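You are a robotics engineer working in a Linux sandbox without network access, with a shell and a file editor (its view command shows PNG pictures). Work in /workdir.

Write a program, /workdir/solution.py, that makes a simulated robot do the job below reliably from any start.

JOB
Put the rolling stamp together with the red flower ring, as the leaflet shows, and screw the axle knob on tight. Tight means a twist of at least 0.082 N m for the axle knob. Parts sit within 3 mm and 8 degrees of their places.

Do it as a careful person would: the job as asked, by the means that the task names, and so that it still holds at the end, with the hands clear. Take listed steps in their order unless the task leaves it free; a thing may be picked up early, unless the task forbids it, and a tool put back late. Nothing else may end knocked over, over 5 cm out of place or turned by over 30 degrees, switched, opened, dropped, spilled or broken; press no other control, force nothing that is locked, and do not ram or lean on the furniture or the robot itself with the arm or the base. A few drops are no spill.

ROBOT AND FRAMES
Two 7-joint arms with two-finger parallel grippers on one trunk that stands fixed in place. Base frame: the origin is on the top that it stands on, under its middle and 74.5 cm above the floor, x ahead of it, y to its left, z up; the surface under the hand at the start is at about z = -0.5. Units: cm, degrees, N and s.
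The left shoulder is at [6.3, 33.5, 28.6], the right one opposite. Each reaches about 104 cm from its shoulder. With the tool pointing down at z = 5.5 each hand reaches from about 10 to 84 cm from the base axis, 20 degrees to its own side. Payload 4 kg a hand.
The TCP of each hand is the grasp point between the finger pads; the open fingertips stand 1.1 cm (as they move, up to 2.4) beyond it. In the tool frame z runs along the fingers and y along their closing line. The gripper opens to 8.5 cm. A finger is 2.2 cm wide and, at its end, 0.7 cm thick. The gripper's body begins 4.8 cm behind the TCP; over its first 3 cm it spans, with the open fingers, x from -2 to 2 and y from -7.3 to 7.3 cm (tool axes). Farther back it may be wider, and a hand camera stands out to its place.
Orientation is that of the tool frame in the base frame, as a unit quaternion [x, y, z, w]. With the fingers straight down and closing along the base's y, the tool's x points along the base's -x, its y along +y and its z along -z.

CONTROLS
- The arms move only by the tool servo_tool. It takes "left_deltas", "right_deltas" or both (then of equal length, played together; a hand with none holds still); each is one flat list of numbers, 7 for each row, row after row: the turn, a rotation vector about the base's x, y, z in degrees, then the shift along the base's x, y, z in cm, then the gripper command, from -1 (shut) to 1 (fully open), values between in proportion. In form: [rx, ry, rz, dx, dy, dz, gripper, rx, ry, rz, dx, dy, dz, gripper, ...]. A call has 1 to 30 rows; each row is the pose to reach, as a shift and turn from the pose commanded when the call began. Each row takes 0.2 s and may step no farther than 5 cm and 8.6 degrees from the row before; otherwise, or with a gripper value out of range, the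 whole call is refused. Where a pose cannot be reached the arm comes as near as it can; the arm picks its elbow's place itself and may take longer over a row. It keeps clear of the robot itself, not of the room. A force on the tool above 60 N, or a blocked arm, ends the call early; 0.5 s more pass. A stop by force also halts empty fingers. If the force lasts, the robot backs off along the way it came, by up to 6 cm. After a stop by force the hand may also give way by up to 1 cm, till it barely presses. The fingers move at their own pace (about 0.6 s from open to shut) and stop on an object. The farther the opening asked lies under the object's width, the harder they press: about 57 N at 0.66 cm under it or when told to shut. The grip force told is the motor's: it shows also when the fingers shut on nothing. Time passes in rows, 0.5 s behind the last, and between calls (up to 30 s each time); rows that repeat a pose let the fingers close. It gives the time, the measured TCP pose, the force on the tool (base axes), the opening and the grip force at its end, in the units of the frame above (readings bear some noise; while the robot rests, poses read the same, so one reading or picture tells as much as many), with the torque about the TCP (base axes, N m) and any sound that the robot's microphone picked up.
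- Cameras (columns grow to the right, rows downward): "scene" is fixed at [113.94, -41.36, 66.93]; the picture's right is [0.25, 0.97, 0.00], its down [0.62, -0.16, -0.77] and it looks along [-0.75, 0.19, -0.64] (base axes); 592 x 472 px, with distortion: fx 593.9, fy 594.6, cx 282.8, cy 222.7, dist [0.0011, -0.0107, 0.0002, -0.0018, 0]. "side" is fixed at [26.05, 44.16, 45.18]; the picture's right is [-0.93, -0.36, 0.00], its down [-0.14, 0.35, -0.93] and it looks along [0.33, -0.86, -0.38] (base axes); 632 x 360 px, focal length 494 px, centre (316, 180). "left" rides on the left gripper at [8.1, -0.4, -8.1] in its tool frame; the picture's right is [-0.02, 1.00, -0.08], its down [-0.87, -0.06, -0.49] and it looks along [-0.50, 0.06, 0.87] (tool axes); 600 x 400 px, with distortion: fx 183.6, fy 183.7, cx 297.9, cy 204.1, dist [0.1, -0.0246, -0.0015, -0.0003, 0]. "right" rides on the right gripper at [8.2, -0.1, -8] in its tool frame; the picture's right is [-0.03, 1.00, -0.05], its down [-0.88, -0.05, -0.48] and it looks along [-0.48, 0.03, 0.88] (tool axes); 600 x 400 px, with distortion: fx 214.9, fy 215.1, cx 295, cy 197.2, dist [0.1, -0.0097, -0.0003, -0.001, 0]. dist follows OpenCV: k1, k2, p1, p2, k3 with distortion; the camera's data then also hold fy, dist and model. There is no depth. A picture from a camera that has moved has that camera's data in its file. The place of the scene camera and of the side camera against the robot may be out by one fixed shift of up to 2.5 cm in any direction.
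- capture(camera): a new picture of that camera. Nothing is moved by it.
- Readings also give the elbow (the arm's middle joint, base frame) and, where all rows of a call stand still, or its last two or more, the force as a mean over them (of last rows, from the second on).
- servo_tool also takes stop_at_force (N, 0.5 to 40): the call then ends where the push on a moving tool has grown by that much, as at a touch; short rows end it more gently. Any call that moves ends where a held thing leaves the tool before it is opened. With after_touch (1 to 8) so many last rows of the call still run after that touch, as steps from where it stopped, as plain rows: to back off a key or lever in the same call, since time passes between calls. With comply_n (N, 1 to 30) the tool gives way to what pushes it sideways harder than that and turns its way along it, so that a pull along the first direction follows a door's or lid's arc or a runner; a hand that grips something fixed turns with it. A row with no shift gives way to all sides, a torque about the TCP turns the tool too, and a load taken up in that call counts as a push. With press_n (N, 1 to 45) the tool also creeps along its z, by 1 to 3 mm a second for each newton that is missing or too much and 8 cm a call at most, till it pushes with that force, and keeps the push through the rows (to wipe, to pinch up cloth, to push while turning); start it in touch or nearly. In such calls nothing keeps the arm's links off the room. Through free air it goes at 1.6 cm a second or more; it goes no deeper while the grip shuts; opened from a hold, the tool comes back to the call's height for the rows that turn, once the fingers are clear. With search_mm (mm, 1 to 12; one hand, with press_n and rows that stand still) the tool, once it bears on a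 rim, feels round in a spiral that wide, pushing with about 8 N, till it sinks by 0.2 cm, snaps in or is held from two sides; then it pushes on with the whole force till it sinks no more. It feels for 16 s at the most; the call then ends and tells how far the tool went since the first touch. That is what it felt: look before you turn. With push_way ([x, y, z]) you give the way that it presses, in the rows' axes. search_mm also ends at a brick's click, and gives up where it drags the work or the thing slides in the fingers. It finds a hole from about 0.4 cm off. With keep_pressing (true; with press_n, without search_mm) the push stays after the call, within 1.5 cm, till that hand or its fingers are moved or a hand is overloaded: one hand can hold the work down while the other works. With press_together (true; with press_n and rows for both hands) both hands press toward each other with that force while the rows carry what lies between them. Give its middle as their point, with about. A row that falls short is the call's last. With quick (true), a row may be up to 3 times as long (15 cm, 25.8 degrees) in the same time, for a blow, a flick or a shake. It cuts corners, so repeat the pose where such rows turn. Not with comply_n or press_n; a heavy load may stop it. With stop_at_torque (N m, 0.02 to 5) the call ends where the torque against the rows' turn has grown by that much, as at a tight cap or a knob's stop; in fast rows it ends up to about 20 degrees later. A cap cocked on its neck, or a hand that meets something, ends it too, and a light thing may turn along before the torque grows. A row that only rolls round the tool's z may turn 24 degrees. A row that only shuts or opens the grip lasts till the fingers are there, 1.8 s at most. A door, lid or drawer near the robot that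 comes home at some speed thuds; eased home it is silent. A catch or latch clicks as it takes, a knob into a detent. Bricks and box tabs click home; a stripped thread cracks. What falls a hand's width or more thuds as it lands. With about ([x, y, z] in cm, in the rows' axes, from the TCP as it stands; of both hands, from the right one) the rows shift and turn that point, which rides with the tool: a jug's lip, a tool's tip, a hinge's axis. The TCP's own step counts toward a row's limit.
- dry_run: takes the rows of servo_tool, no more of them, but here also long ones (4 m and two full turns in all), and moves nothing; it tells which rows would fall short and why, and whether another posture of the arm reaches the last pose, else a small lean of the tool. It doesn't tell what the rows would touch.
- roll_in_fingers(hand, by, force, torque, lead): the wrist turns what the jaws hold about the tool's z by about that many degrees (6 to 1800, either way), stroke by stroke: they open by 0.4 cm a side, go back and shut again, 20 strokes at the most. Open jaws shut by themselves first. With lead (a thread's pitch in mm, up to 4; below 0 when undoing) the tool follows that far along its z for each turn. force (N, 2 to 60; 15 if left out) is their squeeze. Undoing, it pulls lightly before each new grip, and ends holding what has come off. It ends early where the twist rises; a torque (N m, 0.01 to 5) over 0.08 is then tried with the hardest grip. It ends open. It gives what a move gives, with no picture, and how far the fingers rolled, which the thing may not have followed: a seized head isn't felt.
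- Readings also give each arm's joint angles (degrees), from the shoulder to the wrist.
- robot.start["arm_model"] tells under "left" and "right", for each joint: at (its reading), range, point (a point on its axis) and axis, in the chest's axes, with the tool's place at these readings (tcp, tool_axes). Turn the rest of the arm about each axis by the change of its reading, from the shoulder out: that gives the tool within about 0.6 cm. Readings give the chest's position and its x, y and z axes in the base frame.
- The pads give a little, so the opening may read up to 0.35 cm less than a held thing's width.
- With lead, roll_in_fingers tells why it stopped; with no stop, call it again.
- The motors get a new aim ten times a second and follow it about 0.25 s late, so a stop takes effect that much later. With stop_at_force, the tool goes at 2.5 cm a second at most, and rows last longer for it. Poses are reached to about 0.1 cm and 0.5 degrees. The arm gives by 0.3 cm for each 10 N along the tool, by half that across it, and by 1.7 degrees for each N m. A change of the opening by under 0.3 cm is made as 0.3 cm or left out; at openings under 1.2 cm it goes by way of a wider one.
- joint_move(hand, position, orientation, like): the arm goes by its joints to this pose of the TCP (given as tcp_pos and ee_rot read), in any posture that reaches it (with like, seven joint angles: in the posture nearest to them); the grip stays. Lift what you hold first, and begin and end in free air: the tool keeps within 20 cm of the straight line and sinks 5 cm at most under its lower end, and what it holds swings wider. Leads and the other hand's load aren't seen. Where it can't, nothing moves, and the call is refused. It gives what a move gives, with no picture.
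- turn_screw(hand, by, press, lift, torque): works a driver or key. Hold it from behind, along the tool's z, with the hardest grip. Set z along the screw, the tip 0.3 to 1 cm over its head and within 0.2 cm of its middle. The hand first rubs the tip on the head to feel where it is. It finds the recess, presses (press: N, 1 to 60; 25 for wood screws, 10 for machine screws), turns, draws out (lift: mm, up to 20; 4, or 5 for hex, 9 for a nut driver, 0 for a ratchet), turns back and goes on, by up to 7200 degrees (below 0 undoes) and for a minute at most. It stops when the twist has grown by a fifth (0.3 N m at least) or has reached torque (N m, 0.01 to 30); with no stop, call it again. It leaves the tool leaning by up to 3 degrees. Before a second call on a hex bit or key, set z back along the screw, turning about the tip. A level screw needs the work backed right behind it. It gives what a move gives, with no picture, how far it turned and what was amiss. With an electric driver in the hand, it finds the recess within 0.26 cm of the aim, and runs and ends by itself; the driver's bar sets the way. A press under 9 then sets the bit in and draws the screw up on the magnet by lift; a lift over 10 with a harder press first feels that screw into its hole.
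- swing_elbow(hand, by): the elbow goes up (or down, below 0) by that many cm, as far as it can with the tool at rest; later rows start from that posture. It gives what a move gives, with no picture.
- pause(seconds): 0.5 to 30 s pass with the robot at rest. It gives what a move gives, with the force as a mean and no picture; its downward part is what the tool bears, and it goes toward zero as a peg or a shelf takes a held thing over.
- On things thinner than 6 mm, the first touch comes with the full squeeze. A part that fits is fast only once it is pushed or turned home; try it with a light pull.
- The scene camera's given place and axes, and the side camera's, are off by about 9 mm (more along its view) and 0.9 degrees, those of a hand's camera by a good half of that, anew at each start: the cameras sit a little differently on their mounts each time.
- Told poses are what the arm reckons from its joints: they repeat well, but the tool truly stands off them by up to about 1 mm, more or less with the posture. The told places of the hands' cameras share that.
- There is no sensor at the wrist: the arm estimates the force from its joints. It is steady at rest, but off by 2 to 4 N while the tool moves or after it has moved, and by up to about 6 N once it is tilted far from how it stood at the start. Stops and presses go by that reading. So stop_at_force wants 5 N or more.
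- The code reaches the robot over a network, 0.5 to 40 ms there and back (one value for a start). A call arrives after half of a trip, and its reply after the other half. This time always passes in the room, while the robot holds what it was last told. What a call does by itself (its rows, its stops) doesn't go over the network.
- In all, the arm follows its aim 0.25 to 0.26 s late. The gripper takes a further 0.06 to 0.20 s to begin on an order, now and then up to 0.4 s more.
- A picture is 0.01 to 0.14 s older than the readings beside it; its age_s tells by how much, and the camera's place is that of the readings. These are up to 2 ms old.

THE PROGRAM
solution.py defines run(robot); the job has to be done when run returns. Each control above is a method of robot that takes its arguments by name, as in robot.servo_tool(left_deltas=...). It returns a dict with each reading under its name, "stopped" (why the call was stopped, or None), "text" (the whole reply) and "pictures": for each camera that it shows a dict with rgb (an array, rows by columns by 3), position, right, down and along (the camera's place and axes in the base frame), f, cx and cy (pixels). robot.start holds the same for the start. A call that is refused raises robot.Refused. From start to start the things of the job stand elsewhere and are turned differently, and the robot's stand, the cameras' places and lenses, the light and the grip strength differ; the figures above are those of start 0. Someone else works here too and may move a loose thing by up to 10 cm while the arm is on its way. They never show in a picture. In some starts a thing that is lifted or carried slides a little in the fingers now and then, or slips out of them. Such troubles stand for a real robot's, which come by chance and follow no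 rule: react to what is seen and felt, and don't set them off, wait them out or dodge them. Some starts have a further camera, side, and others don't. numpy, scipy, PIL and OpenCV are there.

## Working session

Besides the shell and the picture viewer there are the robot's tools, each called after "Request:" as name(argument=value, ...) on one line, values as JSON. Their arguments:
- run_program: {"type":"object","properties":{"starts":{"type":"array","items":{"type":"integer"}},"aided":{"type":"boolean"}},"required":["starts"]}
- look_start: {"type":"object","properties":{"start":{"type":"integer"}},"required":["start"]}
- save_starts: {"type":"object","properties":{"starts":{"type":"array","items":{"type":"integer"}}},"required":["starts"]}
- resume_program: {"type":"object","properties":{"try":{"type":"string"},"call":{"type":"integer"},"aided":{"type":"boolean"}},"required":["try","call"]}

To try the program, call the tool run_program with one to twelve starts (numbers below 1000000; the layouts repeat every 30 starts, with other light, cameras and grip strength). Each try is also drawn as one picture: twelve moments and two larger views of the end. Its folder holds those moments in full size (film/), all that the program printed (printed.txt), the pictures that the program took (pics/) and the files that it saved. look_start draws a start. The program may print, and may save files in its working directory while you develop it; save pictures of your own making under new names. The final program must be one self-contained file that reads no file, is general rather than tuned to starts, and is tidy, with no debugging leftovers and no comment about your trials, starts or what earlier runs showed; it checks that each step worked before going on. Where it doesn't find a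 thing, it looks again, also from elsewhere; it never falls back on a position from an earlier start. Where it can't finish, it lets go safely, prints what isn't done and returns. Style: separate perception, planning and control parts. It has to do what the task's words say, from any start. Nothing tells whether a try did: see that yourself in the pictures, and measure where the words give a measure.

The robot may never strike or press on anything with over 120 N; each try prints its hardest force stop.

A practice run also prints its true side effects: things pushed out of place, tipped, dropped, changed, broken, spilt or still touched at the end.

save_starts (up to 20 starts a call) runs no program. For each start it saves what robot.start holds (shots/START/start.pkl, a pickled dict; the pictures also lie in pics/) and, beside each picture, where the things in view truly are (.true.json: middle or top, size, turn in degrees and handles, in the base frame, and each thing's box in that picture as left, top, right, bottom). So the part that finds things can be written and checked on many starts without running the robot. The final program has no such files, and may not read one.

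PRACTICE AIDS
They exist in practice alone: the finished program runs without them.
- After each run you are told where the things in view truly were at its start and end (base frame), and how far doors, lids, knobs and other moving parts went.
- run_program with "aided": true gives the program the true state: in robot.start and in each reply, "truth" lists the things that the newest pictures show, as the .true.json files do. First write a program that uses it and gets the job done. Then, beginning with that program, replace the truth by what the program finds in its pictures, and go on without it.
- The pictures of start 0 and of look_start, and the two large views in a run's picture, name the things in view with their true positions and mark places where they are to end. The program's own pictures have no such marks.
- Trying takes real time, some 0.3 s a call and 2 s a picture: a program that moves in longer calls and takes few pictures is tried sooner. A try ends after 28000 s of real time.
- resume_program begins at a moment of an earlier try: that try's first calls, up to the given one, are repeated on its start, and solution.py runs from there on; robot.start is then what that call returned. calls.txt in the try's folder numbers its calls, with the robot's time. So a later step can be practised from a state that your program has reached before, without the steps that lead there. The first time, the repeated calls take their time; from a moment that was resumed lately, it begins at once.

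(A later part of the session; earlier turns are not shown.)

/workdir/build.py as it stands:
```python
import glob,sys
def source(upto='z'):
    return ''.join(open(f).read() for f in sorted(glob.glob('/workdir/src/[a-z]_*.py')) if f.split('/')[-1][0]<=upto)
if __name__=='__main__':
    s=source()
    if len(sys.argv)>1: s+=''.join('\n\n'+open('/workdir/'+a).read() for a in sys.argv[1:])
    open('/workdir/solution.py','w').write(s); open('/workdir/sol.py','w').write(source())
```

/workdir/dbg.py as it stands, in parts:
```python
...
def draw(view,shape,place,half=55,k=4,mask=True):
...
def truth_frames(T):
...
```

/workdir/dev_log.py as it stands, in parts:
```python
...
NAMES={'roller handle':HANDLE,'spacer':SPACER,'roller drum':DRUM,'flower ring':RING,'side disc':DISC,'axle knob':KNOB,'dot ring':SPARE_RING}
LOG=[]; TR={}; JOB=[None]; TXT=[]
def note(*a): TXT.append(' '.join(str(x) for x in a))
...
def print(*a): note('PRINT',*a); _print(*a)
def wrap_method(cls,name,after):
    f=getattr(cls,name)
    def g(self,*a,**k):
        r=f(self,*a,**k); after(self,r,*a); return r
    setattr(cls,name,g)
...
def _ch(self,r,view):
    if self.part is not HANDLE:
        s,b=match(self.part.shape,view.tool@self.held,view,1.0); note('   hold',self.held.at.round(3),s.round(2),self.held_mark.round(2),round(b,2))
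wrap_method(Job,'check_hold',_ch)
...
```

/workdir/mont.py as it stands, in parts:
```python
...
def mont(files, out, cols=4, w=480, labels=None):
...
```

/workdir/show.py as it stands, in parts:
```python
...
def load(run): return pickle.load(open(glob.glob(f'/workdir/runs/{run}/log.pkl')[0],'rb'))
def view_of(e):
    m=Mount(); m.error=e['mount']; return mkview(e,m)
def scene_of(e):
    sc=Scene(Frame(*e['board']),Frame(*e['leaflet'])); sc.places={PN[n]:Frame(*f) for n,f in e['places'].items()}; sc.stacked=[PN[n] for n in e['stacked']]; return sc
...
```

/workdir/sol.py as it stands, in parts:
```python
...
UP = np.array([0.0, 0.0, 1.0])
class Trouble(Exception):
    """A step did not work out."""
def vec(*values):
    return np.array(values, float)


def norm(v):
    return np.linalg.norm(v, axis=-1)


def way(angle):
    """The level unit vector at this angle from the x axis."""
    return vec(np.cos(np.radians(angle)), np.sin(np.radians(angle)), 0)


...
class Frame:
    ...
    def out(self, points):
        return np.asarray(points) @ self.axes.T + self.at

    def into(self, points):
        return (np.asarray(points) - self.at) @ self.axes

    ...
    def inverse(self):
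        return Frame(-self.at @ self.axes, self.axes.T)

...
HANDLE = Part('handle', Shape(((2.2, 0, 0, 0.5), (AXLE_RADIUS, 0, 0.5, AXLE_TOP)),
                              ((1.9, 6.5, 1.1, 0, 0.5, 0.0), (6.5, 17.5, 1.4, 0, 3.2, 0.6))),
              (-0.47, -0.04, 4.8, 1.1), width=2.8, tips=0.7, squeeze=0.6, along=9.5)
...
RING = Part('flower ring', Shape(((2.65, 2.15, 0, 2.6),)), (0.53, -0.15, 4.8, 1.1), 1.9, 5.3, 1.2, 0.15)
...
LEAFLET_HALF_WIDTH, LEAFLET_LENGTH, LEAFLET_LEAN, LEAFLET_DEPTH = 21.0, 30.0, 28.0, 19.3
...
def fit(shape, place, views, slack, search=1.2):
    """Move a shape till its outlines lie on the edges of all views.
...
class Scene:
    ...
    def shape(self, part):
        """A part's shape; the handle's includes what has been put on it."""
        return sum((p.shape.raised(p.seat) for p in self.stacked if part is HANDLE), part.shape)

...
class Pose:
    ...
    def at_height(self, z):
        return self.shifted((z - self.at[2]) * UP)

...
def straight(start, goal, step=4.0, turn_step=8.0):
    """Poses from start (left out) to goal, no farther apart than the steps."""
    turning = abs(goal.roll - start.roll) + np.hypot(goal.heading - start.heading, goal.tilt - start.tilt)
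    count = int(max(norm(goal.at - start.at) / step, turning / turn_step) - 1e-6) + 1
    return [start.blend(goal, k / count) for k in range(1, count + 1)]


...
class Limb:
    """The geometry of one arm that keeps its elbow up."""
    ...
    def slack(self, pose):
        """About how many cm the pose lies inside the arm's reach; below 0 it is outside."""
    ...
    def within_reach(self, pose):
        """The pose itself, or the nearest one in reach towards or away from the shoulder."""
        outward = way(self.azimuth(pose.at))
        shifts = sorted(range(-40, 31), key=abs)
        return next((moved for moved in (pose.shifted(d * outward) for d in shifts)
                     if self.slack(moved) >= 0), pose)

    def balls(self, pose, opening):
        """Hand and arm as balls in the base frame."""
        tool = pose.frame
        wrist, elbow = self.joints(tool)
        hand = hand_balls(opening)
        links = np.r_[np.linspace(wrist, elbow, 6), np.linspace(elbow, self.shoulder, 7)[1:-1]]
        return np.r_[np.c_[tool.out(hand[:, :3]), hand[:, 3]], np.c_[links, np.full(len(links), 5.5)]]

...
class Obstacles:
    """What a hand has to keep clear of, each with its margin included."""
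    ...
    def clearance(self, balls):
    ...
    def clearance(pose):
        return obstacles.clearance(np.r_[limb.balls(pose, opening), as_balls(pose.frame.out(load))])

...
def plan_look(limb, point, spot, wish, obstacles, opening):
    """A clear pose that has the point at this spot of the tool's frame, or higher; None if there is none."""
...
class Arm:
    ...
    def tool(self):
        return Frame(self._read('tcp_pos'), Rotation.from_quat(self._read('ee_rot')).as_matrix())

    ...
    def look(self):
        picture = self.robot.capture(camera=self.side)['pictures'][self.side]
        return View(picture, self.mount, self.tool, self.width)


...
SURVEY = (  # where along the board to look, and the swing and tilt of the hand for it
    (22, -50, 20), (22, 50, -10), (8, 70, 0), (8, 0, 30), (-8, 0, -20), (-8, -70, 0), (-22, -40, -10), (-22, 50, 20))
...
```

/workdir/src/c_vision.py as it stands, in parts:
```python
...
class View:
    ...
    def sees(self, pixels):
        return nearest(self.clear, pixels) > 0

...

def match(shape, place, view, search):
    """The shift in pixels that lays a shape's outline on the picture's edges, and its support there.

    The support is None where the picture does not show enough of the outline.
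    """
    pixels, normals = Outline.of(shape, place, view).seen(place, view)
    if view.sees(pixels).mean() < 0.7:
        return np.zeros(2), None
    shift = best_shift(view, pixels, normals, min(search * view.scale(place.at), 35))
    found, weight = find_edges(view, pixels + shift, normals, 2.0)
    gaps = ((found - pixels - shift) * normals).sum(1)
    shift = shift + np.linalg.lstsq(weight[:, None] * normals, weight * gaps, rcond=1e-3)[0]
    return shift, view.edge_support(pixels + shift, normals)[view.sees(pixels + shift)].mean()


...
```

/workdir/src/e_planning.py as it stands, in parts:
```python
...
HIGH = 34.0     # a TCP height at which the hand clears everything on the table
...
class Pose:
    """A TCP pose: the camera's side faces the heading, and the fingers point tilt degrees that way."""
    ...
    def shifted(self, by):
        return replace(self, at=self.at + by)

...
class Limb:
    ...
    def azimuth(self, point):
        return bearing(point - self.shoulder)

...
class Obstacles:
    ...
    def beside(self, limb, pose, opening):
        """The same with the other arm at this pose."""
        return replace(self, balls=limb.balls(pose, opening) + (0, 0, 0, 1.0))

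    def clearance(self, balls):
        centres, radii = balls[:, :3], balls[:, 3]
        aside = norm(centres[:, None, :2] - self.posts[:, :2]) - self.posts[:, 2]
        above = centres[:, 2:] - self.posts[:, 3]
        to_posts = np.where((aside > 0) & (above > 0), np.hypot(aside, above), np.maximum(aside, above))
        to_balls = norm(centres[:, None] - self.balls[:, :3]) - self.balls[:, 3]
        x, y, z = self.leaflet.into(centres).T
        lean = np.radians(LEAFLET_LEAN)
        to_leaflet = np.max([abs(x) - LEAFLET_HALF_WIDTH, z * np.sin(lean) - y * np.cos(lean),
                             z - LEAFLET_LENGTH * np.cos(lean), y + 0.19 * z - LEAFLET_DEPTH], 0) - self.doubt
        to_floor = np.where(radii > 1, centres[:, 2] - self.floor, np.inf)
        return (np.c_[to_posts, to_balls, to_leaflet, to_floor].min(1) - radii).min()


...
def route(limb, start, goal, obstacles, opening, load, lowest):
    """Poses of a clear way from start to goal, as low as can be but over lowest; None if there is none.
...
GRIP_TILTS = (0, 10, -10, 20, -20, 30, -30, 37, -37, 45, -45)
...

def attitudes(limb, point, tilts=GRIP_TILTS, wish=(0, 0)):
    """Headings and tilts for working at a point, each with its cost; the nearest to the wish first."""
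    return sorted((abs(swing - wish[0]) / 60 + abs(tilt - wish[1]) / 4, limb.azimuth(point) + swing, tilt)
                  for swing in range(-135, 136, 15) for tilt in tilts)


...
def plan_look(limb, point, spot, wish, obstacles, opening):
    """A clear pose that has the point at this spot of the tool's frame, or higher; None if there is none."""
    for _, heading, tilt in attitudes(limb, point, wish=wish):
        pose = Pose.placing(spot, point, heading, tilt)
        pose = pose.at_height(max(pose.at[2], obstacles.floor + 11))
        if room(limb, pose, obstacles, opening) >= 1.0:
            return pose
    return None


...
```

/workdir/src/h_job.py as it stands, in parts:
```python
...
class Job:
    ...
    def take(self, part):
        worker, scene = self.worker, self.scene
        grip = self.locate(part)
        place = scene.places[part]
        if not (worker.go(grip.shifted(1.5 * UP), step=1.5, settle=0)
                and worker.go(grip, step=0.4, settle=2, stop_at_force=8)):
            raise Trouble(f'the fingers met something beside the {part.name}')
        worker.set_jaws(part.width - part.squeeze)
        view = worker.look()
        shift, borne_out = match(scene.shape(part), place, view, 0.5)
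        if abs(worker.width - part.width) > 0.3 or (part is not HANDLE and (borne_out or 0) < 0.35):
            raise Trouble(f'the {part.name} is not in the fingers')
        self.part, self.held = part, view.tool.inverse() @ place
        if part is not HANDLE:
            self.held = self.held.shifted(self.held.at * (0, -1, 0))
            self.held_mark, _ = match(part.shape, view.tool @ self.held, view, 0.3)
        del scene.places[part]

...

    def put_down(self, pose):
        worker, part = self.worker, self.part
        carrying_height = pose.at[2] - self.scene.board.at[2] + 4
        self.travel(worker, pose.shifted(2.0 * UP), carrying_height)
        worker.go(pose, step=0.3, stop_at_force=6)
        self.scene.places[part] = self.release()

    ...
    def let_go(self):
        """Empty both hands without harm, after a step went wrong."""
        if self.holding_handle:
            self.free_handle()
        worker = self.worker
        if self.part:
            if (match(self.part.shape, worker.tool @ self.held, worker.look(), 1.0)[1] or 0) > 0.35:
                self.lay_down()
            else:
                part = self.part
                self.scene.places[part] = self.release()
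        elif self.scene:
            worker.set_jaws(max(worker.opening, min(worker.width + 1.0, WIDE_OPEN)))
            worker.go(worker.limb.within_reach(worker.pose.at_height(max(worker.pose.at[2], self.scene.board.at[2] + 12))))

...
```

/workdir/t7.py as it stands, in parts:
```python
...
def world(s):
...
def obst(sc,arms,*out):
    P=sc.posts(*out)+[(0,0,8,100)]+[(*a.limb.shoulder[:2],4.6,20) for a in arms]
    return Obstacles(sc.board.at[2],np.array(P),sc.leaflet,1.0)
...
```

View /workdir/v/a.png

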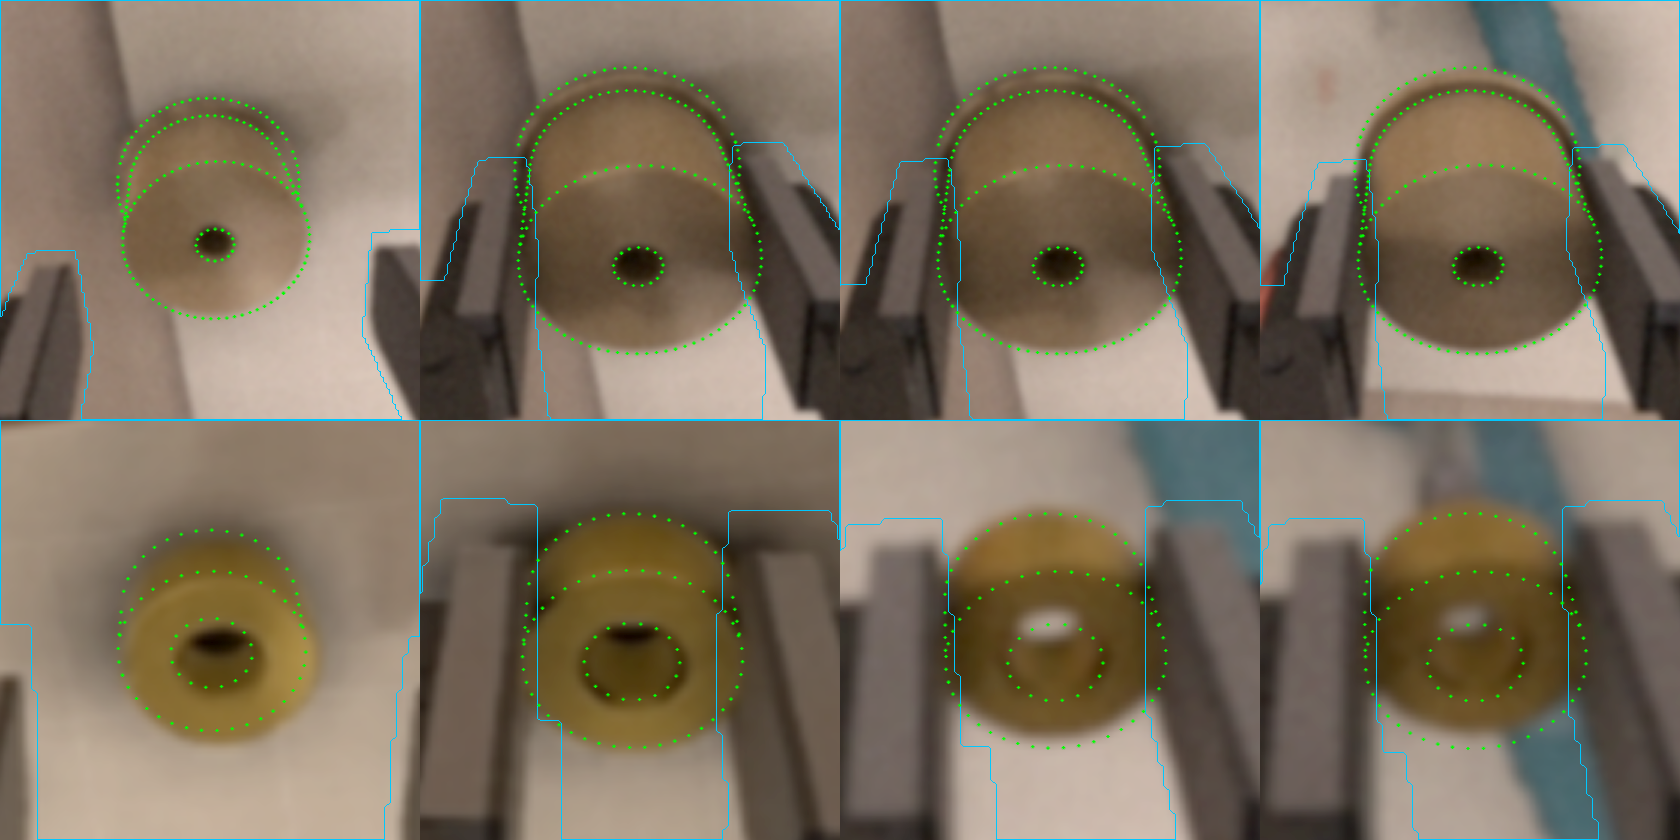

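View /workdir/v/b.png

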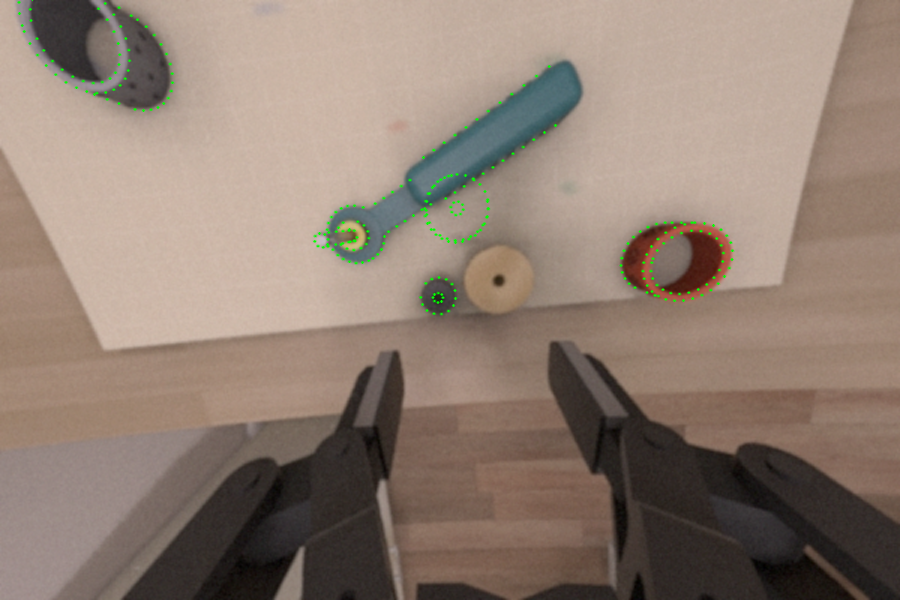

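```bash
cd /workdir && cat > t9.py <<'EOF'
from show import *
import sol
for run,n,k in (('017_start0',19,6),('017_start11',17,5)):
    L=load(run); e=[e for e in L if e['n']==n][0]; sc=scene_of(e); h=e['h']
    limb=Limb(vec(6.3,-33.5,28.56)); ob=Obstacles(0,np.array([(0,0,8,100),(6.3,-33.5,4.6,20)]),sc.leaflet,5.0)
    P=[plan_look(limb,sc.board.out((x,0,0)),(2,0,16),w,ob,8.5) for x,*w in SURVEY]
    a,b=P[k-1],P[k]; print(a,b,limb.slack(a),limb.slack(b),sep='\n')
    for H in (9.5,19.5,28,34):
        up,over=(limb.within_reach(p.at_height(H)) if p.at[2]<H else p for p in (a,b))
        for cr in (straight,limb.swing):
            c=[a,up,*cr(up,over),b]; ps=[p for x,y in zip(c,c[1:]) for p in straight(x,y,2.0)]
            print(H,cr.__name__,min(limb.slack(p) for p in ps).round(1),min(ob.clearance(limb.balls(p,8.5)) for p in ps).round(1))
EOF
python t9.py
```

```text
Traceback (most recent call last):
  File "/workdir/t9.py", line 7, in <module>
    a,b=P[k-1],P[k]; print(a,b,limb.slack(a),limb.slack(b),sep='\n')
                                             ~~~~~~~~~~^^^
  File "/workdir/sol.py", line 797, in slack
    tool = pose.frame
           ^^^^^^^^^^
AttributeError: 'NoneType' object has no attribute 'frame'
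```

```bash
cd /workdir && sed -i 's/^    a,b=P\[k-1\],P\[k\]/    print([p is None for p in P]); P=[p for p in P if p]; a,b=P[k-1],P[k]/' t9.py; python t9.py; wc -l sol.py
```

```text
[False, False, False, False, False, False, True, True]
1485 sol.pyTraceback (most recent call last):
  File "/workdir/t9.py", line 7, in <module>
    print([p is None for p in P]); P=[p for p in P if p]; a,b=P[k-1],P[k]; print(a,b,limb.slack(a),limb.slack(b),sep='\n')
                                                                     ~^^^
IndexError: list index out of range
```

```bash
cd /workdir && cat > t9.py <<'EOF'
from show import *
import sol
for run,n,k in (('017_start0',19,6),('017_start11',17,5)):
    L=load(run); e=[e for e in L if e['n']==n][0]; sc=scene_of(e); h=e['h']
    F=truth_frames({k:v for x in L for k,v in x['truth'].items()})
    print(sc.board.at,sc.board.yaw,sc.leaflet.at,sc.leaflet.yaw,F['rolling stamp leaflet'].at,F['rolling stamp leaflet'].yaw)
    limb=Limb(vec(6.3,-33.5,28.56)); ob=Obstacles(0,np.array([(0,0,8,100),(6.3,-33.5,4.6,20)]),sc.leaflet,5.0)
    P=[plan_look(limb,sc.board.out((x,0,0)),(2,0,16),w,ob,8.5) for x,*w in SURVEY]
    for p in P: print(p)
EOF
python t9.py; grep -c . src/*.py
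```

```text
[ 52.  -31.5   0. ] 130.0 [ 40.46758252 -47.7038837   -0.7       ] 136.0 [ 40.48128417 -47.14243678  -0.5       ] 137.0
Pose(at=array([ 30.72990167, -12.85029496,  14.35104165]), heading=np.float64(-14.146136989378007), tilt=20, roll=0.0)
Pose(at=array([ 38.05632909, -13.86279199,  16.1042204 ]), heading=np.float64(75.85386301062199), tilt=-10, roll=0.0)
Pose(at=array([ 46.72977612, -27.36754919,  16.        ]), heading=np.float64(86.33277251157413), tilt=0, roll=0.0)
Pose(at=array([ 38.75799205, -19.97650235,  12.85640646]), heading=np.float64(-33.66722748842586), tilt=30, roll=0.0)
Pose(at=array([ 54.81566221, -34.89048243,  15.71912222]), heading=np.float64(130.35781156947976), tilt=-20, roll=0.0)
Pose(at=array([ 53.99378607, -30.98497853,  14.35104165]), heading=np.float64(-64.64218843052024), tilt=20, roll=0.0)
None
None
[ 66. -19.   0.] 142.0 [ 45.86196469 -33.40562507  -0.7       ] 150.0 [ 46.625      -32.34285485  -0.2       ] 150.0
Pose(at=array([41.45953321, -3.99029544, 14.35104165]), heading=np.float64(-11.495684311485235), tilt=20, roll=0.0)
Pose(at=array([48.82494361, -4.66291607, 16.1042204 ]), heading=np.float64(78.50431568851477), tilt=-10, roll=0.0)
Pose(at=array([ 52.37208416, -14.71433359,  14.35104165]), heading=np.float64(4.9912525127575975), tilt=20, roll=0.0)
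Pose(at=array([ 50.00076717, -14.92143214,  12.85640646]), heading=np.float64(4.9912525127575975), tilt=30, roll=0.0)
None
None
None
None
src/a_head.py:59
src/b_things.py:72
src/c_vision.py:253
src/d_search.py:187
src/e_planning.py:263
src/g_control.py:60
src/h_job.py:316
```

```bash
cd /workdir && python - <<'EOF'
p=open('src/e_planning.py').read()
p=p.replace('''        to_leaflet = np.max([abs(x) - LEAFLET_HALF_WIDTH, z * np.sin(lean) - y * np.cos(lean),
                             z - LEAFLET_LENGTH * np.cos(lean), y + 0.19 * z - LEAFLET_DEPTH], 0) - self.doubt
''','''        faces = abs(x) - LEAFLET_HALF_WIDTH, z * np.sin(lean) - y * np.cos(lean), y + 0.19 * z - LEAFLET_DEPTH
        to_leaflet = np.maximum(np.max(faces, 0) - self.doubt, z - LEAFLET_LENGTH * np.cos(lean) - 1.0)
''')
open('src/e_planning.py','w').write(p)
v=open('src/c_vision.py').read()
v=v.replace("view.sees(pixels).mean() < 0.7","view.sees(pixels).mean() < least")
v=v.replace("def match(shape, place, view, search):","def match(shape, place, view, search, least=0.7):")
v=v.replace("The support is None where the picture does not show enough of the outline.","The support is None where the picture shows less than the least share of the outline.")
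open('src/c_vision.py','w').write(v)
EOF
python build.py; cat > t10.py <<'EOF'
from t7 import *
# survey routes for all layouts, rough leaflet
for s in range(30):
    W=world(s)
    if W is None: continue
    sc,arms=W; w,o=arms; sc.places={}
    park=o.limb.within_reach(Pose(vec(*(o.limb.shoulder+34*way(o.home))[:2],HIGH),o.home))
    ob=replace(obst(sc,arms),doubt=5.0).beside(o.limb,park,8.5)
    cur=Pose(vec(*(w.limb.shoulder+50*way(w.home))[:2],HIGH),w.home,25); out=[]; t=time.time()
    for x,*wish in SURVEY:
        p=plan_look(w.limb,sc.board.out((x,0,0)),(2,0,16),wish,ob,8.5)
        if p is None: out.append('None'); continue
        r=route(w.limb,cur,p,ob,8.5,np.zeros((0,3)),9.5)
        out.append('NOWAY' if r is None else '%d/%d'%(p.heading-w.limb.azimuth(p.at),p.tilt)); cur=p if r else cur
    print(s,out,'%.1f'%(time.time()-t))
EOF
python t10.py
```

```text
0 ['-54/20', '44/-10', '77/0', '-56/30', '-71/-20', '-77/0', '-119/-10', '50/20'] 0.1
1 ['-52/20', '44/-10', '77/0', '0/30', '-71/-20', '-76/0', '-134/-10', '49/20'] 0.1
3 ['-99/20', '43/-10', '78/0', '-77/30', '0/-20', '-77/0', '-44/-10', '50/20'] 0.1
4 ['-95/20', '43/-10', '78/0', '-77/30', '0/-20', '-77/0', '-44/-10', '50/20'] 0.1
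5 ['-51/20', '-14/-10', '77/0', '0/30', '-117/-20', '-63/10', '-33/20', '33/20'] 0.1
6 ['-98/20', '43/-10', '78/0', '-77/30', '0/-20', '-77/0', '-44/-10', '50/20'] 0.1
7 ['-75/20', '43/-10', '77/0', '-57/30', '0/-20', '-77/0', '-74/-10', '49/20'] 0.1
8 ['-54/20', '44/-10', '77/0', '-37/30', '0/-20', '-77/0', '-74/-10', '49/20'] 0.0
9 ['-56/20', '43/-10', '77/0', '-38/30', '-28/-20', '-76/0', '-104/-10', '49/20'] 0.0
10 ['-54/20', '44/-10', '77/0', '-38/30', '-71/-20', '-77/0', '-134/-10', '49/20'] 0.1
11 ['-34/20', '44/-10', '76/0', '0/30', '-130/-30', '-33/20', '0/30', '0/30'] 0.1
12 ['-97/20', '43/-10', '78/0', '-77/30', '0/-20', '-77/0', '-44/-10', '50/20'] 0.1
13 ['-120/10', '42/-10', '78/0', '-79/30', '0/-20', '-77/0', '-44/-10', '50/20'] 0.1
14 ['-96/20', '43/-10', '78/0', '-77/30', '0/-20', '-77/0', '-44/-10', '50/20'] 0.1
15 ['-54/20', '44/-10', '77/0', '0/30', '-86/-20', '-76/0', '-131/-30', '48/20'] 0.1
16 ['-52/20', '14/-10', '77/0', '0/30', '-71/-20', '-76/0', '-117/-20', '49/20'] 0.1
18 ['-75/20', '43/-10', '77/0', '-57/30', '0/-20', '-77/0', '-59/-10', '49/20'] 0.1
19 ['-93/20', '43/-10', '78/0', '-58/30', '0/-20', '-77/0', '-59/-10', '49/20'] 0.1
20 ['-56/20', '43/-10', '77/0', '-57/30', '-56/-20', '-77/0', '-104/-10', '50/20'] 0.1
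21 ['-54/20', '44/-10', '77/0', '-38/30', '-71/-20', '-77/0', '-119/-10', '50/20'] 0.1
22 ['-52/20', '44/-10', '77/0', '0/30', '-101/-20', '-76/0', '-33/20', '33/20'] 0.1
23 ['-95/20', '43/-10', '78/0', '-76/30', '0/-20', '-77/0', '-44/-10', '50/20'] 0.1
24 ['-55/20', '44/-10', '77/0', '-57/30', '-28/-20', '-77/0', '-74/-10', '50/20'] 0.1
25 ['-94/20', '43/-10', '78/0', '-59/30', '0/-20', '-77/0', '-44/-10', '50/20'] 0.1
26 ['-54/20', '44/-10', '77/0', '0/30', '-86/-20', '-76/0', '-131/-30', '48/20'] 0.1
27 ['-75/20', '43/-10', '77/0', '-57/30', '0/-20', '-77/0', '-59/-10', '49/20'] 0.0
28 ['-94/20', '43/-10', '78/0', '-58/30', '0/-20', '-77/0', '-59/-10', '49/20'] 0.1
29 ['-54/20', '44/-10', '77/0', '0/30', '-71/-20', '-76/0', '-133/-20', '49/20'] 0.1
```

```bash
cd /workdir && python - <<'EOF'
p=open('src/e_planning.py').read()
p=p.replace('''def attitudes(limb, point, tilts=GRIP_TILTS, wish=(0, 0)):
    """Headings and tilts for working at a point, each with its cost; the nearest to the wish first."""
    return sorted((abs(swing - wish[0]) / 60 + abs(tilt - wish[1]) / 4, limb.azimuth(point) + swing, tilt)''','''def attitudes(limb, point, tilts=GRIP_TILTS, wish=(0, 0), tilt_cost=1 / 4):
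    """Headings and tilts for working at a point, each with its cost; the nearest to the wish first."""
    return sorted((abs(swing - wish[0]) / 60 + abs(tilt - wish[1]) * tilt_cost, limb.azimuth(point) + swing, tilt)''')
p=p.replace("attitudes(limb, point, wish=wish)","attitudes(limb, point, wish=wish, tilt_cost=1 / 20)")
open('src/e_planning.py','w').write(p)
j=open('src/h_job.py').read()
i=j.index("        view = worker.look()\n        shift, borne_out = match(scene.shape(part), place, view, 0.5)"); k=j.index("    def put_down")
j=j[:i]+'''        view, held = worker.look(), worker.tool.inverse() @ place
        if not self.in_fingers(part, held, view):
            raise Trouble(f'the {part.name} is not in the fingers')
        self.part, self.held = part, held
        if part is not HANDLE:
            self.held = held.shifted(held.at * (0, -1, 0))
            self.held_mark, _ = match(part.shape, view.tool @ self.held, view, 0.3, least=0.3)
        del scene.places[part]

    def in_fingers(self, part, held, view):
        """Whether the jaws feel the part; the soft ring, which they don't, has to be seen there."""
        if part is not RING:
            return self.worker.width > self.worker.opening + 0.2
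        return (match(part.shape, view.tool @ held, view, 1.0, least=0.3)[1] or 0) > 0.4

    def check_hold(self, view):
        if not self.in_fingers(self.part, self.held, view):
            raise Trouble(f'the {self.part.name} is no longer in the fingers')
        if self.part is not HANDLE:
            shift, _ = match(self.part.shape, view.tool @ self.held, view, 1.0, least=0.3)
            if norm(shift - self.held_mark) > 200.0:
                raise Trouble(f'the {self.part.name} has slid in the fingers')

'''+j[k:]
j=j.replace("if (match(self.part.shape, worker.tool @ self.held, worker.look(), 1.0)[1] or 0) > 0.35:","if self.in_fingers(self.part, self.held, worker.look()):")
open('src/h_job.py','w').write(j)
l=open('dev_log.py').read()
l=l.replace("s,b=match(self.part.shape,view.tool@self.held,view,1.0); note('   hold',self.held.at.round(3),s.round(2),self.held_mark.round(2),round(b,2))",
"s,b=match(self.part.shape,view.tool@self.held,view,1.0,0.3); note('   hold',self.part.name,self.held.at.round(3),'px',(s-self.held_mark).round(2),round(b,2),'true',true_held(self,view))")
l+='''
def true_held(j,view):
    for n,p in NAMES.items():
        if p is j.part and n in LOG[-1]['truth']:
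            t=LOG[-1]['truth'][n]; return (view.tool.into(vec(*t['centre']))-j.held.out(p.shape.height/2*UP)).round(2),t['tilt']
def _tk(self,r,part):
    if part is not HANDLE: note('   taken',part.name,self.held_mark.round(2),'true',true_held(self,self.worker))
wrap_method(Job,'take',_tk)
'''
open('dev_log.py','w').write(l)
EOF
python build.py dev_log.py
```

```text
(no output)
```

Request:
run_program(starts=[9,0,6,11], aided=true)

```text
start 9: the program ran to its end; ended at 108 s after 45 calls; force stops 0; side effects: none; picture: runs/018_start9/film.png
truly, at the start (base frame, cm): roller handle middle [51.2, 24.1, 3.7], turned -147.0 degrees; spacer middle [65.7, 26.5, 0.9], turned 113.0 degrees; roller drum middle [71.4, 36.0, 1.9], turned -125.0 degrees; flower ring middle [34.1, 29.6, 1.7], turned 38.0 degrees; side disc middle [54.1, 10.7, 1.0], turned 56.0 degrees; axle knob middle [51.0, 32.9, 1.0], turned 131.0 degrees; rolling stamp leaflet middle [53.8, -5.0, 13.0], turned -174.0 degrees; project board middle [54.3, 22.2, 0.0], turned -172.0 degrees
truly, at the end (base frame, cm): roller handle middle [51.3, 24.1, 3.7], turned -148.0 degrees; spacer middle [57.7, 28.1, 1.4], turned 133.0 degrees; roller drum middle [71.4, 36.0, 1.9], turned -125.0 degrees; flower ring middle [34.1, 29.6, 1.7], turned 38.0 degrees; side disc middle [54.1, 10.7, 1.0], turned 56.0 degrees; axle knob middle [51.0, 32.9, 1.0], turned 131.0 degrees; project board middle [54.3, 22.2, 0.0], turned -172.0 degrees; dot ring middle [72.1, 17.5, 1.7], turned -172.0 degrees; rolling stamp leaflet middle [53.8, -5.0, 13.0], turned -174.0 degrees
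the spacer is not in its place; trying again
KeyError: Part(name='spacer', shape=Shape(tubes=((1.06, 0.46, 0, 1.0),), bars=(), sheets=()), tint=(0.16, -0.58, 5.0, 1.4), seat=0.5, width=2.12, tips=0.27, squeeze=0.45, along=0.0)
calls 45 pics 16 clock 107.6 real 128

start 0: the program ran to its end; ended at 107 s after 45 calls; force stops 0; side effects: none; picture: runs/018_start0/film.png
truly, at the start (base frame, cm): roller handle middle [52.4, -22.5, 3.5], turned 109.0 degrees; spacer middle [66.9, -46.3, 0.7], turned 84.0 degrees; roller drum middle [34.6, -14.4, 1.7], turned -53.0 degrees; flower ring middle [42.9, -33.2, 1.5], turned -170.0 degrees; side disc middle [25.9, -19.9, 0.8], turned 165.0 degrees; axle knob middle [67.2, -32.6, 0.8], turned -97.0 degrees; rolling stamp leaflet middle [33.9, -54.2, 12.7], turned 137.0 degrees; dot ring middle [57.4, -48.9, 1.5], turned 130.0 degrees; project board middle [51.9, -31.4, -0.2], turned 130.0 degrees
truly, at the end (base frame, cm): roller handle middle [52.4, -22.4, 3.5], turned 109.0 degrees; spacer middle [54.9, -29.7, 1.2], turned 120.0 degrees; roller drum middle [34.6, -14.4, 1.7], turned -53.0 degrees; flower ring middle [42.9, -33.2, 1.5], turned -170.0 degrees; side disc middle [25.9, -19.9, 0.8], turned 165.0 degrees; axle knob middle [67.2, -32.6, 0.8], turned -97.0 degrees; project board middle [51.9, -31.4, -0.2], turned 130.0 degrees; dot ring middle [57.4, -48.9, 1.5], turned 130.0 degrees; rolling stamp leaflet middle [33.9, -54.2, 12.7], turned 137.0 degrees
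the spacer is not in its place; trying again
KeyError: Part(name='spacer', shape=Shape(tubes=((1.06, 0.46, 0, 1.0),), bars=(), sheets=()), tint=(0.16, -0.58, 5.0, 1.4), seat=0.5, width=2.12, tips=0.27, squeeze=0.45, along=0.0)
calls 45 pics 16 clock 106.5 real 129

start 6: the program ran to its end; ended at 131 s after 58 calls; force stops 0; side effects: none; picture: runs/018_start6/film.png
truly, at the start (base frame, cm): roller handle middle [43.9, 51.3, 3.5], turned 40.0 degrees; spacer middle [61.5, 63.4, 0.7], turned -74.0 degrees; roller drum middle [20.5, 44.6, 1.8], turned 108.0 degrees; flower ring middle [30.2, 53.7, 1.5], turned -52.0 degrees; side disc middle [34.0, 32.6, 0.8], turned -53.0 degrees; axle knob middle [51.3, 42.8, 0.9], turned 28.0 degrees; rolling stamp leaflet middle [45.4, 17.9, 12.8], turned -140.0 degrees; dot ring middle [59.1, 53.9, 1.5], turned -143.0 degrees; project board middle [41.3, 49.1, -0.1], turned -143.0 degrees
truly, at the end (base frame, cm): roller handle middle [38.4, 48.4, 3.5], turned -95.0 degrees; spacer middle [39.0, 56.0, 1.2], turned -52.0 degrees; roller drum middle [20.5, 44.6, 1.8], turned 108.0 degrees; flower ring middle [30.2, 53.7, 1.5], turned -52.0 degrees; side disc middle [34.0, 32.6, 0.8], turned -53.0 degrees; axle knob middle [51.3, 42.8, 0.9], turned 28.0 degrees; project board middle [41.3, 49.1, -0.1], turned -143.0 degrees; dot ring middle [59.1, 53.9, 1.5], turned -143.0 degrees; rolling stamp leaflet middle [45.4, 17.9, 12.8], turned -140.0 degrees
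the spacer is not in its place; trying again
KeyError: Part(name='spacer', shape=Shape(tubes=((1.06, 0.46, 0, 1.0),), bars=(), sheets=()), tint=(0.16, -0.58, 5.0, 1.4), seat=0.5, width=2.12, tips=0.27, squeeze=0.45, along=0.0)
calls 58 pics 19 clock 130.7 real 151

start 11: the program ran to its end; ended at 353 s after 253 calls; force stops 0; side effects: roller nut is still touched; picture: runs/018_start11/film.png
truly, at the start (base frame, cm): roller handle middle [60.6, -5.8, 3.8], turned -132.0 degrees; spacer middle [85.8, -18.7, 1.0], turned 36.0 degrees; roller drum middle [67.1, -22.1, 2.0], turned 153.0 degrees; flower ring middle [48.5, 2.5, 1.8], turned 110.0 degrees; side disc middle [43.6, -3.9, 1.1], turned -137.0 degrees; axle knob middle [82.8, -16.2, 1.1], turned -141.0 degrees; rolling stamp leaflet middle [41.8, -40.7, 13.0], turned 150.0 degrees; project board middle [66.0, -18.7, 0.1], turned 142.0 degrees; dot ring middle [75.1, -34.7, 1.8], turned 142.0 degrees
truly, at the end (base frame, cm): roller handle middle [55.8, -7.0, 3.8], turned -159.0 degrees; spacer middle [63.0, -4.3, 1.5], turned 125.0 degrees; roller drum middle [62.9, -4.3, 3.5], turned -140.0 degrees; flower ring middle [62.9, -4.3, 3.7], turned 123.0 degrees; side disc middle [62.9, -4.3, 5.7], turned -109.0 degrees; axle knob middle [59.7, -12.0, 13.4], turned -89.0 degrees; project board middle [66.0, -18.7, 0.1], turned 142.0 degrees; dot ring middle [75.1, -34.7, 1.8], turned 142.0 degrees; rolling stamp leaflet middle [41.8, -40.7, 13.0], turned 150.0 degrees
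the left hand has no clear way; trying again
the left hand has no clear way; trying again
the left hand has no clear way; trying again
the left hand has no clear way; trying again
the left hand has no clear way; trying again
<run_path>.Trouble: the left hand has no clear way
calls 253 pics 79 clock 353.3 real 365
```

```bash
cd /workdir && for s in 9 0 6 11; do echo == $s; grep -E "^   |PRINT" runs/018_start$s/trace.txt | grep -v "^    " | cut -c1-170 | head -42; done; cat > t8.py <<'EOF'
from show import *
ims=[]
for run in ('018_start9','018_start0','018_start6','018_start11'):
  for e in load(run):
    if 'check_seat' in e['stack']:
        v=view_of(e); sc=scene_of(e); part=sc.stacked[-1]; seat=sc.places[HANDLE].shifted(part.seat*UP)
        pl,b=fit(part.shape,seat,[v],(0.03,0.03,1.0,3,3,0.001)); print(run,part.name,(pl.at-seat.at).round(2),b)
        ims.append(draw(v,sc.shape(HANDLE),sc.places[HANDLE],60,3.5))
mont(ims,'v/a.png',4,420)
EOF
python t8.py
```

```text
== 9
   measure spacer (array([65.79, 26.37,  0.36]), 0, array([ 0.09, -0.13, -0.04]))
   taken spacer [-0.32  0.32] true (array([-0.1 , -0.06, -0.04]), 0)
   hold spacer [-0.027  0.     2.737] px [ 0.1  -0.81] 0.53 true (array([-0.01, -0.08, -0.06]), 0)
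   measure handle (array([57.78, 28.09,  0.36]), 0, array([ 0.17, -0.18, -0.04]))
   hold spacer [-0.027  0.     2.737] px [ 1.8  -0.47] 0.51 true (array([-0.08, -0.13,  0.01]), 0)
   TAP spacer ok [0.041 0.017 6.14 ] [1.7 1.  0.8]
PRINT the spacer is not in its place; trying again
== 0
   measure spacer (array([ 66.88, -46.32,   0.1 ]), 0, array([-0.02, -0.02, -0.1 ]))
   taken spacer [-0.07  0.95] true (array([ 0.02,  0.01, -0.1 ]), 0)
   hold spacer [2.000e-03 0.000e+00 2.648e+00] px [-0.92 -0.7 ] 0.48 true (array([ 0.05,  0.01, -0.05]), 0)
   measure handle (array([ 54.92, -29.65,   0.1 ]), 0, array([ 0.03,  0.08, -0.1 ]))
   hold spacer [2.000e-03 0.000e+00 2.648e+00] px [-0.1  -0.57] 0.55 true (array([ 0.04, -0.02, -0.1 ]), 0)
   TAP spacer ok [-0.    -0.054  6.1  ] [ 1.4 -0.3  2.2]
PRINT the spacer is not in its place; trying again
== 6
   measure handle (array([37.9 , 46.47,  0.2 ]), 0, array([-0.14,  0.09,  0.  ]))
   measure spacer (array([61.37, 63.37,  0.2 ]), 0, array([-0.13, -0.03,  0.  ]))
   taken spacer [-0.05 -0.06] true (array([0.13, 0.03, 0.  ]), 0)
   hold spacer [-0.006  0.     2.73 ] px [0.61 0.15] 0.64 true (array([ 0.16,  0.07, -0.02]), 0)
   measure handle (array([38.84, 55.92,  0.2 ]), 0, array([-0.23, -0.1 ,  0.  ]))
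   hold spacer [-0.006  0.     2.73 ] px [ 1.47 -0.16] 0.62 true (array([0.16, 0.12, 0.03]), 0)
   TAP spacer ok [-0.    -0.014  6.1  ] [-0.9  0.3  0.2]
PRINT the spacer is not in its place; trying again
== 11
   measure handle (array([65.59,  0.07,  0.45]), 0, array([-0.13,  0.19, -0.05]))
   measure spacer (array([ 85.8 , -18.66,   0.45]), 0, array([ 0.  ,  0.04, -0.05]))
   taken spacer [-0.03  1.28] true (array([ 0.01,  0.02, -0.06]), 0)
   measure spacer (array([ 60.61, -12.61,   0.45]), 0, array([ 0.01, -0.01, -0.05]))
   taken spacer [-0.24  1.76] true (array([-0.01,  0.05, -0.05]), 0)
   hold spacer [-0.03   0.     2.681] px [ 0.28 -0.76] 0.65 true (array([-0.05,  0.02, -0.04]), 0)
   measure handle (array([63.08, -4.41,  0.45]), 0, array([-0.01, -0.03, -0.05]))
   hold spacer [-0.03   0.     2.681] px [ 0.16 -0.57] 0.61 true (array([ 0.04,  0.01, -0.01]), 0)
   TAP spacer ok [ 0.    -0.012  6.03 ] [ 0.   2.4 -0.6]
   measure drum (array([ 68.4 , -31.63,   0.45]), 0, array([ 0.  ,  0.07, -0.05]))
   taken drum [0.78 0.75] true (array([ 0.  ,  0.01, -0.  ]), 0)
   hold drum [-0.006  0.     3.691] px [-1.49 -0.55] 0.74 true (array([ 0.06,  0.  , -0.05]), 0)
   measure handle (array([63.03, -4.27,  0.45]), 0, array([-0.06,  0.12, -0.05]))
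   hold drum [-0.006  0.     3.691] px [-0.63 -0.1 ] 0.78 true (array([-0.03,  0.01, -0.07]), 0)
   TAP drum ok [-0.02   0.032  6.06 ] [ 0.1  2.6 -0.5]
   measure flower ring (array([48.46,  2.49,  0.45]), 0, array([-0.04, -0.01, -0.05]))
   taken flower ring [-0.06  0.61] true (array([ 0.04,  0.04, -0.05]), 0)
   measure flower ring (array([ 56.02, -21.74,   0.45]), 0, array([ 0.02, -0.04, -0.05]))
   taken flower ring [0.5 0.5] true (array([ 0.07,  0.07, -0.05]), 0)
   hold flower ring [-0.011  0.     3.312] px [-1.54 -3.43] 0.55 true (array([ 0.03, -0.03,  0.14]), 0)
   measure handle (array([62.93, -4.31,  0.45]), 0, array([-0.11, -0.05, -0.05]))
   hold flower ring [-0.011  0.     3.312] px [ 0.26 -6.59] 0.5 true (array([0.  , 0.03, 0.34]), 0)
   TAP flower ring ok [-0.029 -0.022  4.03 ] [-0.1  0.9 -2.2]
   measure side disc (array([43.66, -3.89,  0.45]), 0, array([ 0.06,  0.01, -0.05]))
   taken side disc [-0.32  1.04] true (array([-0.03,  0.06, -0.05]), 0)
   hold side disc [-0.036  0.     2.902] px [0.14 0.24] 0.51 true (array([-0.06,  0.05,  0.02]), 0)
   measure handle (array([62.93, -4.3 ,  0.45]), 0, array([-0.11, -0.04, -0.05]))
   hold side disc [-0.036  0.     2.902] px [ 0.05 -0.89] 0.55 true (array([-0.01, -0.02, -0.02]), 0)
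   TAP side disc ok [0.033 0.043 6.11 ] [ 0.6  1.1 -1.7]
   measure axle knob (array([ 82.88, -16.2 ,   0.45]), 0, array([ 0.08, -0.  , -0.05]))
   taken axle knob [0.27 2.24] true (array([-0.09,  0.06, -0.04]), 0)
   measure axle knob (array([ 58.1 , -15.85,   0.45]), 0, array([ 0.  , -0.05, -0.05]))
   taken axle knob [-0.19 -0.08] true (array([-0.02,  0.02, -0.  ]), 1)
   hold axle knob [-0.038  0.     2.712] px [0.92 0.36] 0.41 true (array([-0.03,  0.02, -0.02]), 1)
   measure handle (array([62.99, -4.4 ,  0.45]), 0, array([ 0.04, -0.14, -0.05]))
PRINT the left hand has no clear way; trying again
   measure axle knob (array([ 51.36, -18.02,   0.45]), 0, array([-0.04, -0.02, -0.05]))
   taken axle knob [0.26 0.46] true (array([ 0.02,  0.06, -0.  ]), 1)
   hold axle knob [0.004 0.    2.672] px [-0.39 -0.63] 0.44 true (array([-0.03, -0.03, -0.02]), 1)
   measure handle (array([62.94, -4.3 , -0.25]), 0, array([ 0.  , -0.04, -0.75]))
PRINT the left hand has no clear way; trying again
   measure axle knob (array([ 51.38, -18.1 ,   0.45]), 0, array([-0.02,  0.  , -0.05]))
018_start9 spacer [-0.   -0.01  0.45] 0.5690059988673027
018_start0 spacer [-0.01  0.    0.63] 0.450209966279612
018_start6 spacer [ 0.01 -0.01  0.32] 0.5785892844741033
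018_start11 spacer [0.   0.01 0.04] 0.6480707227485748
018_start11 drum [-0.01 -0.01  0.01] 0.7525369743747358
018_start11 flower ring [-0.01 -0.   -0.11] 0.8896754960624058
018_start11 side disc [ 0.03 -0.03  0.09] 0.689898229144266
```

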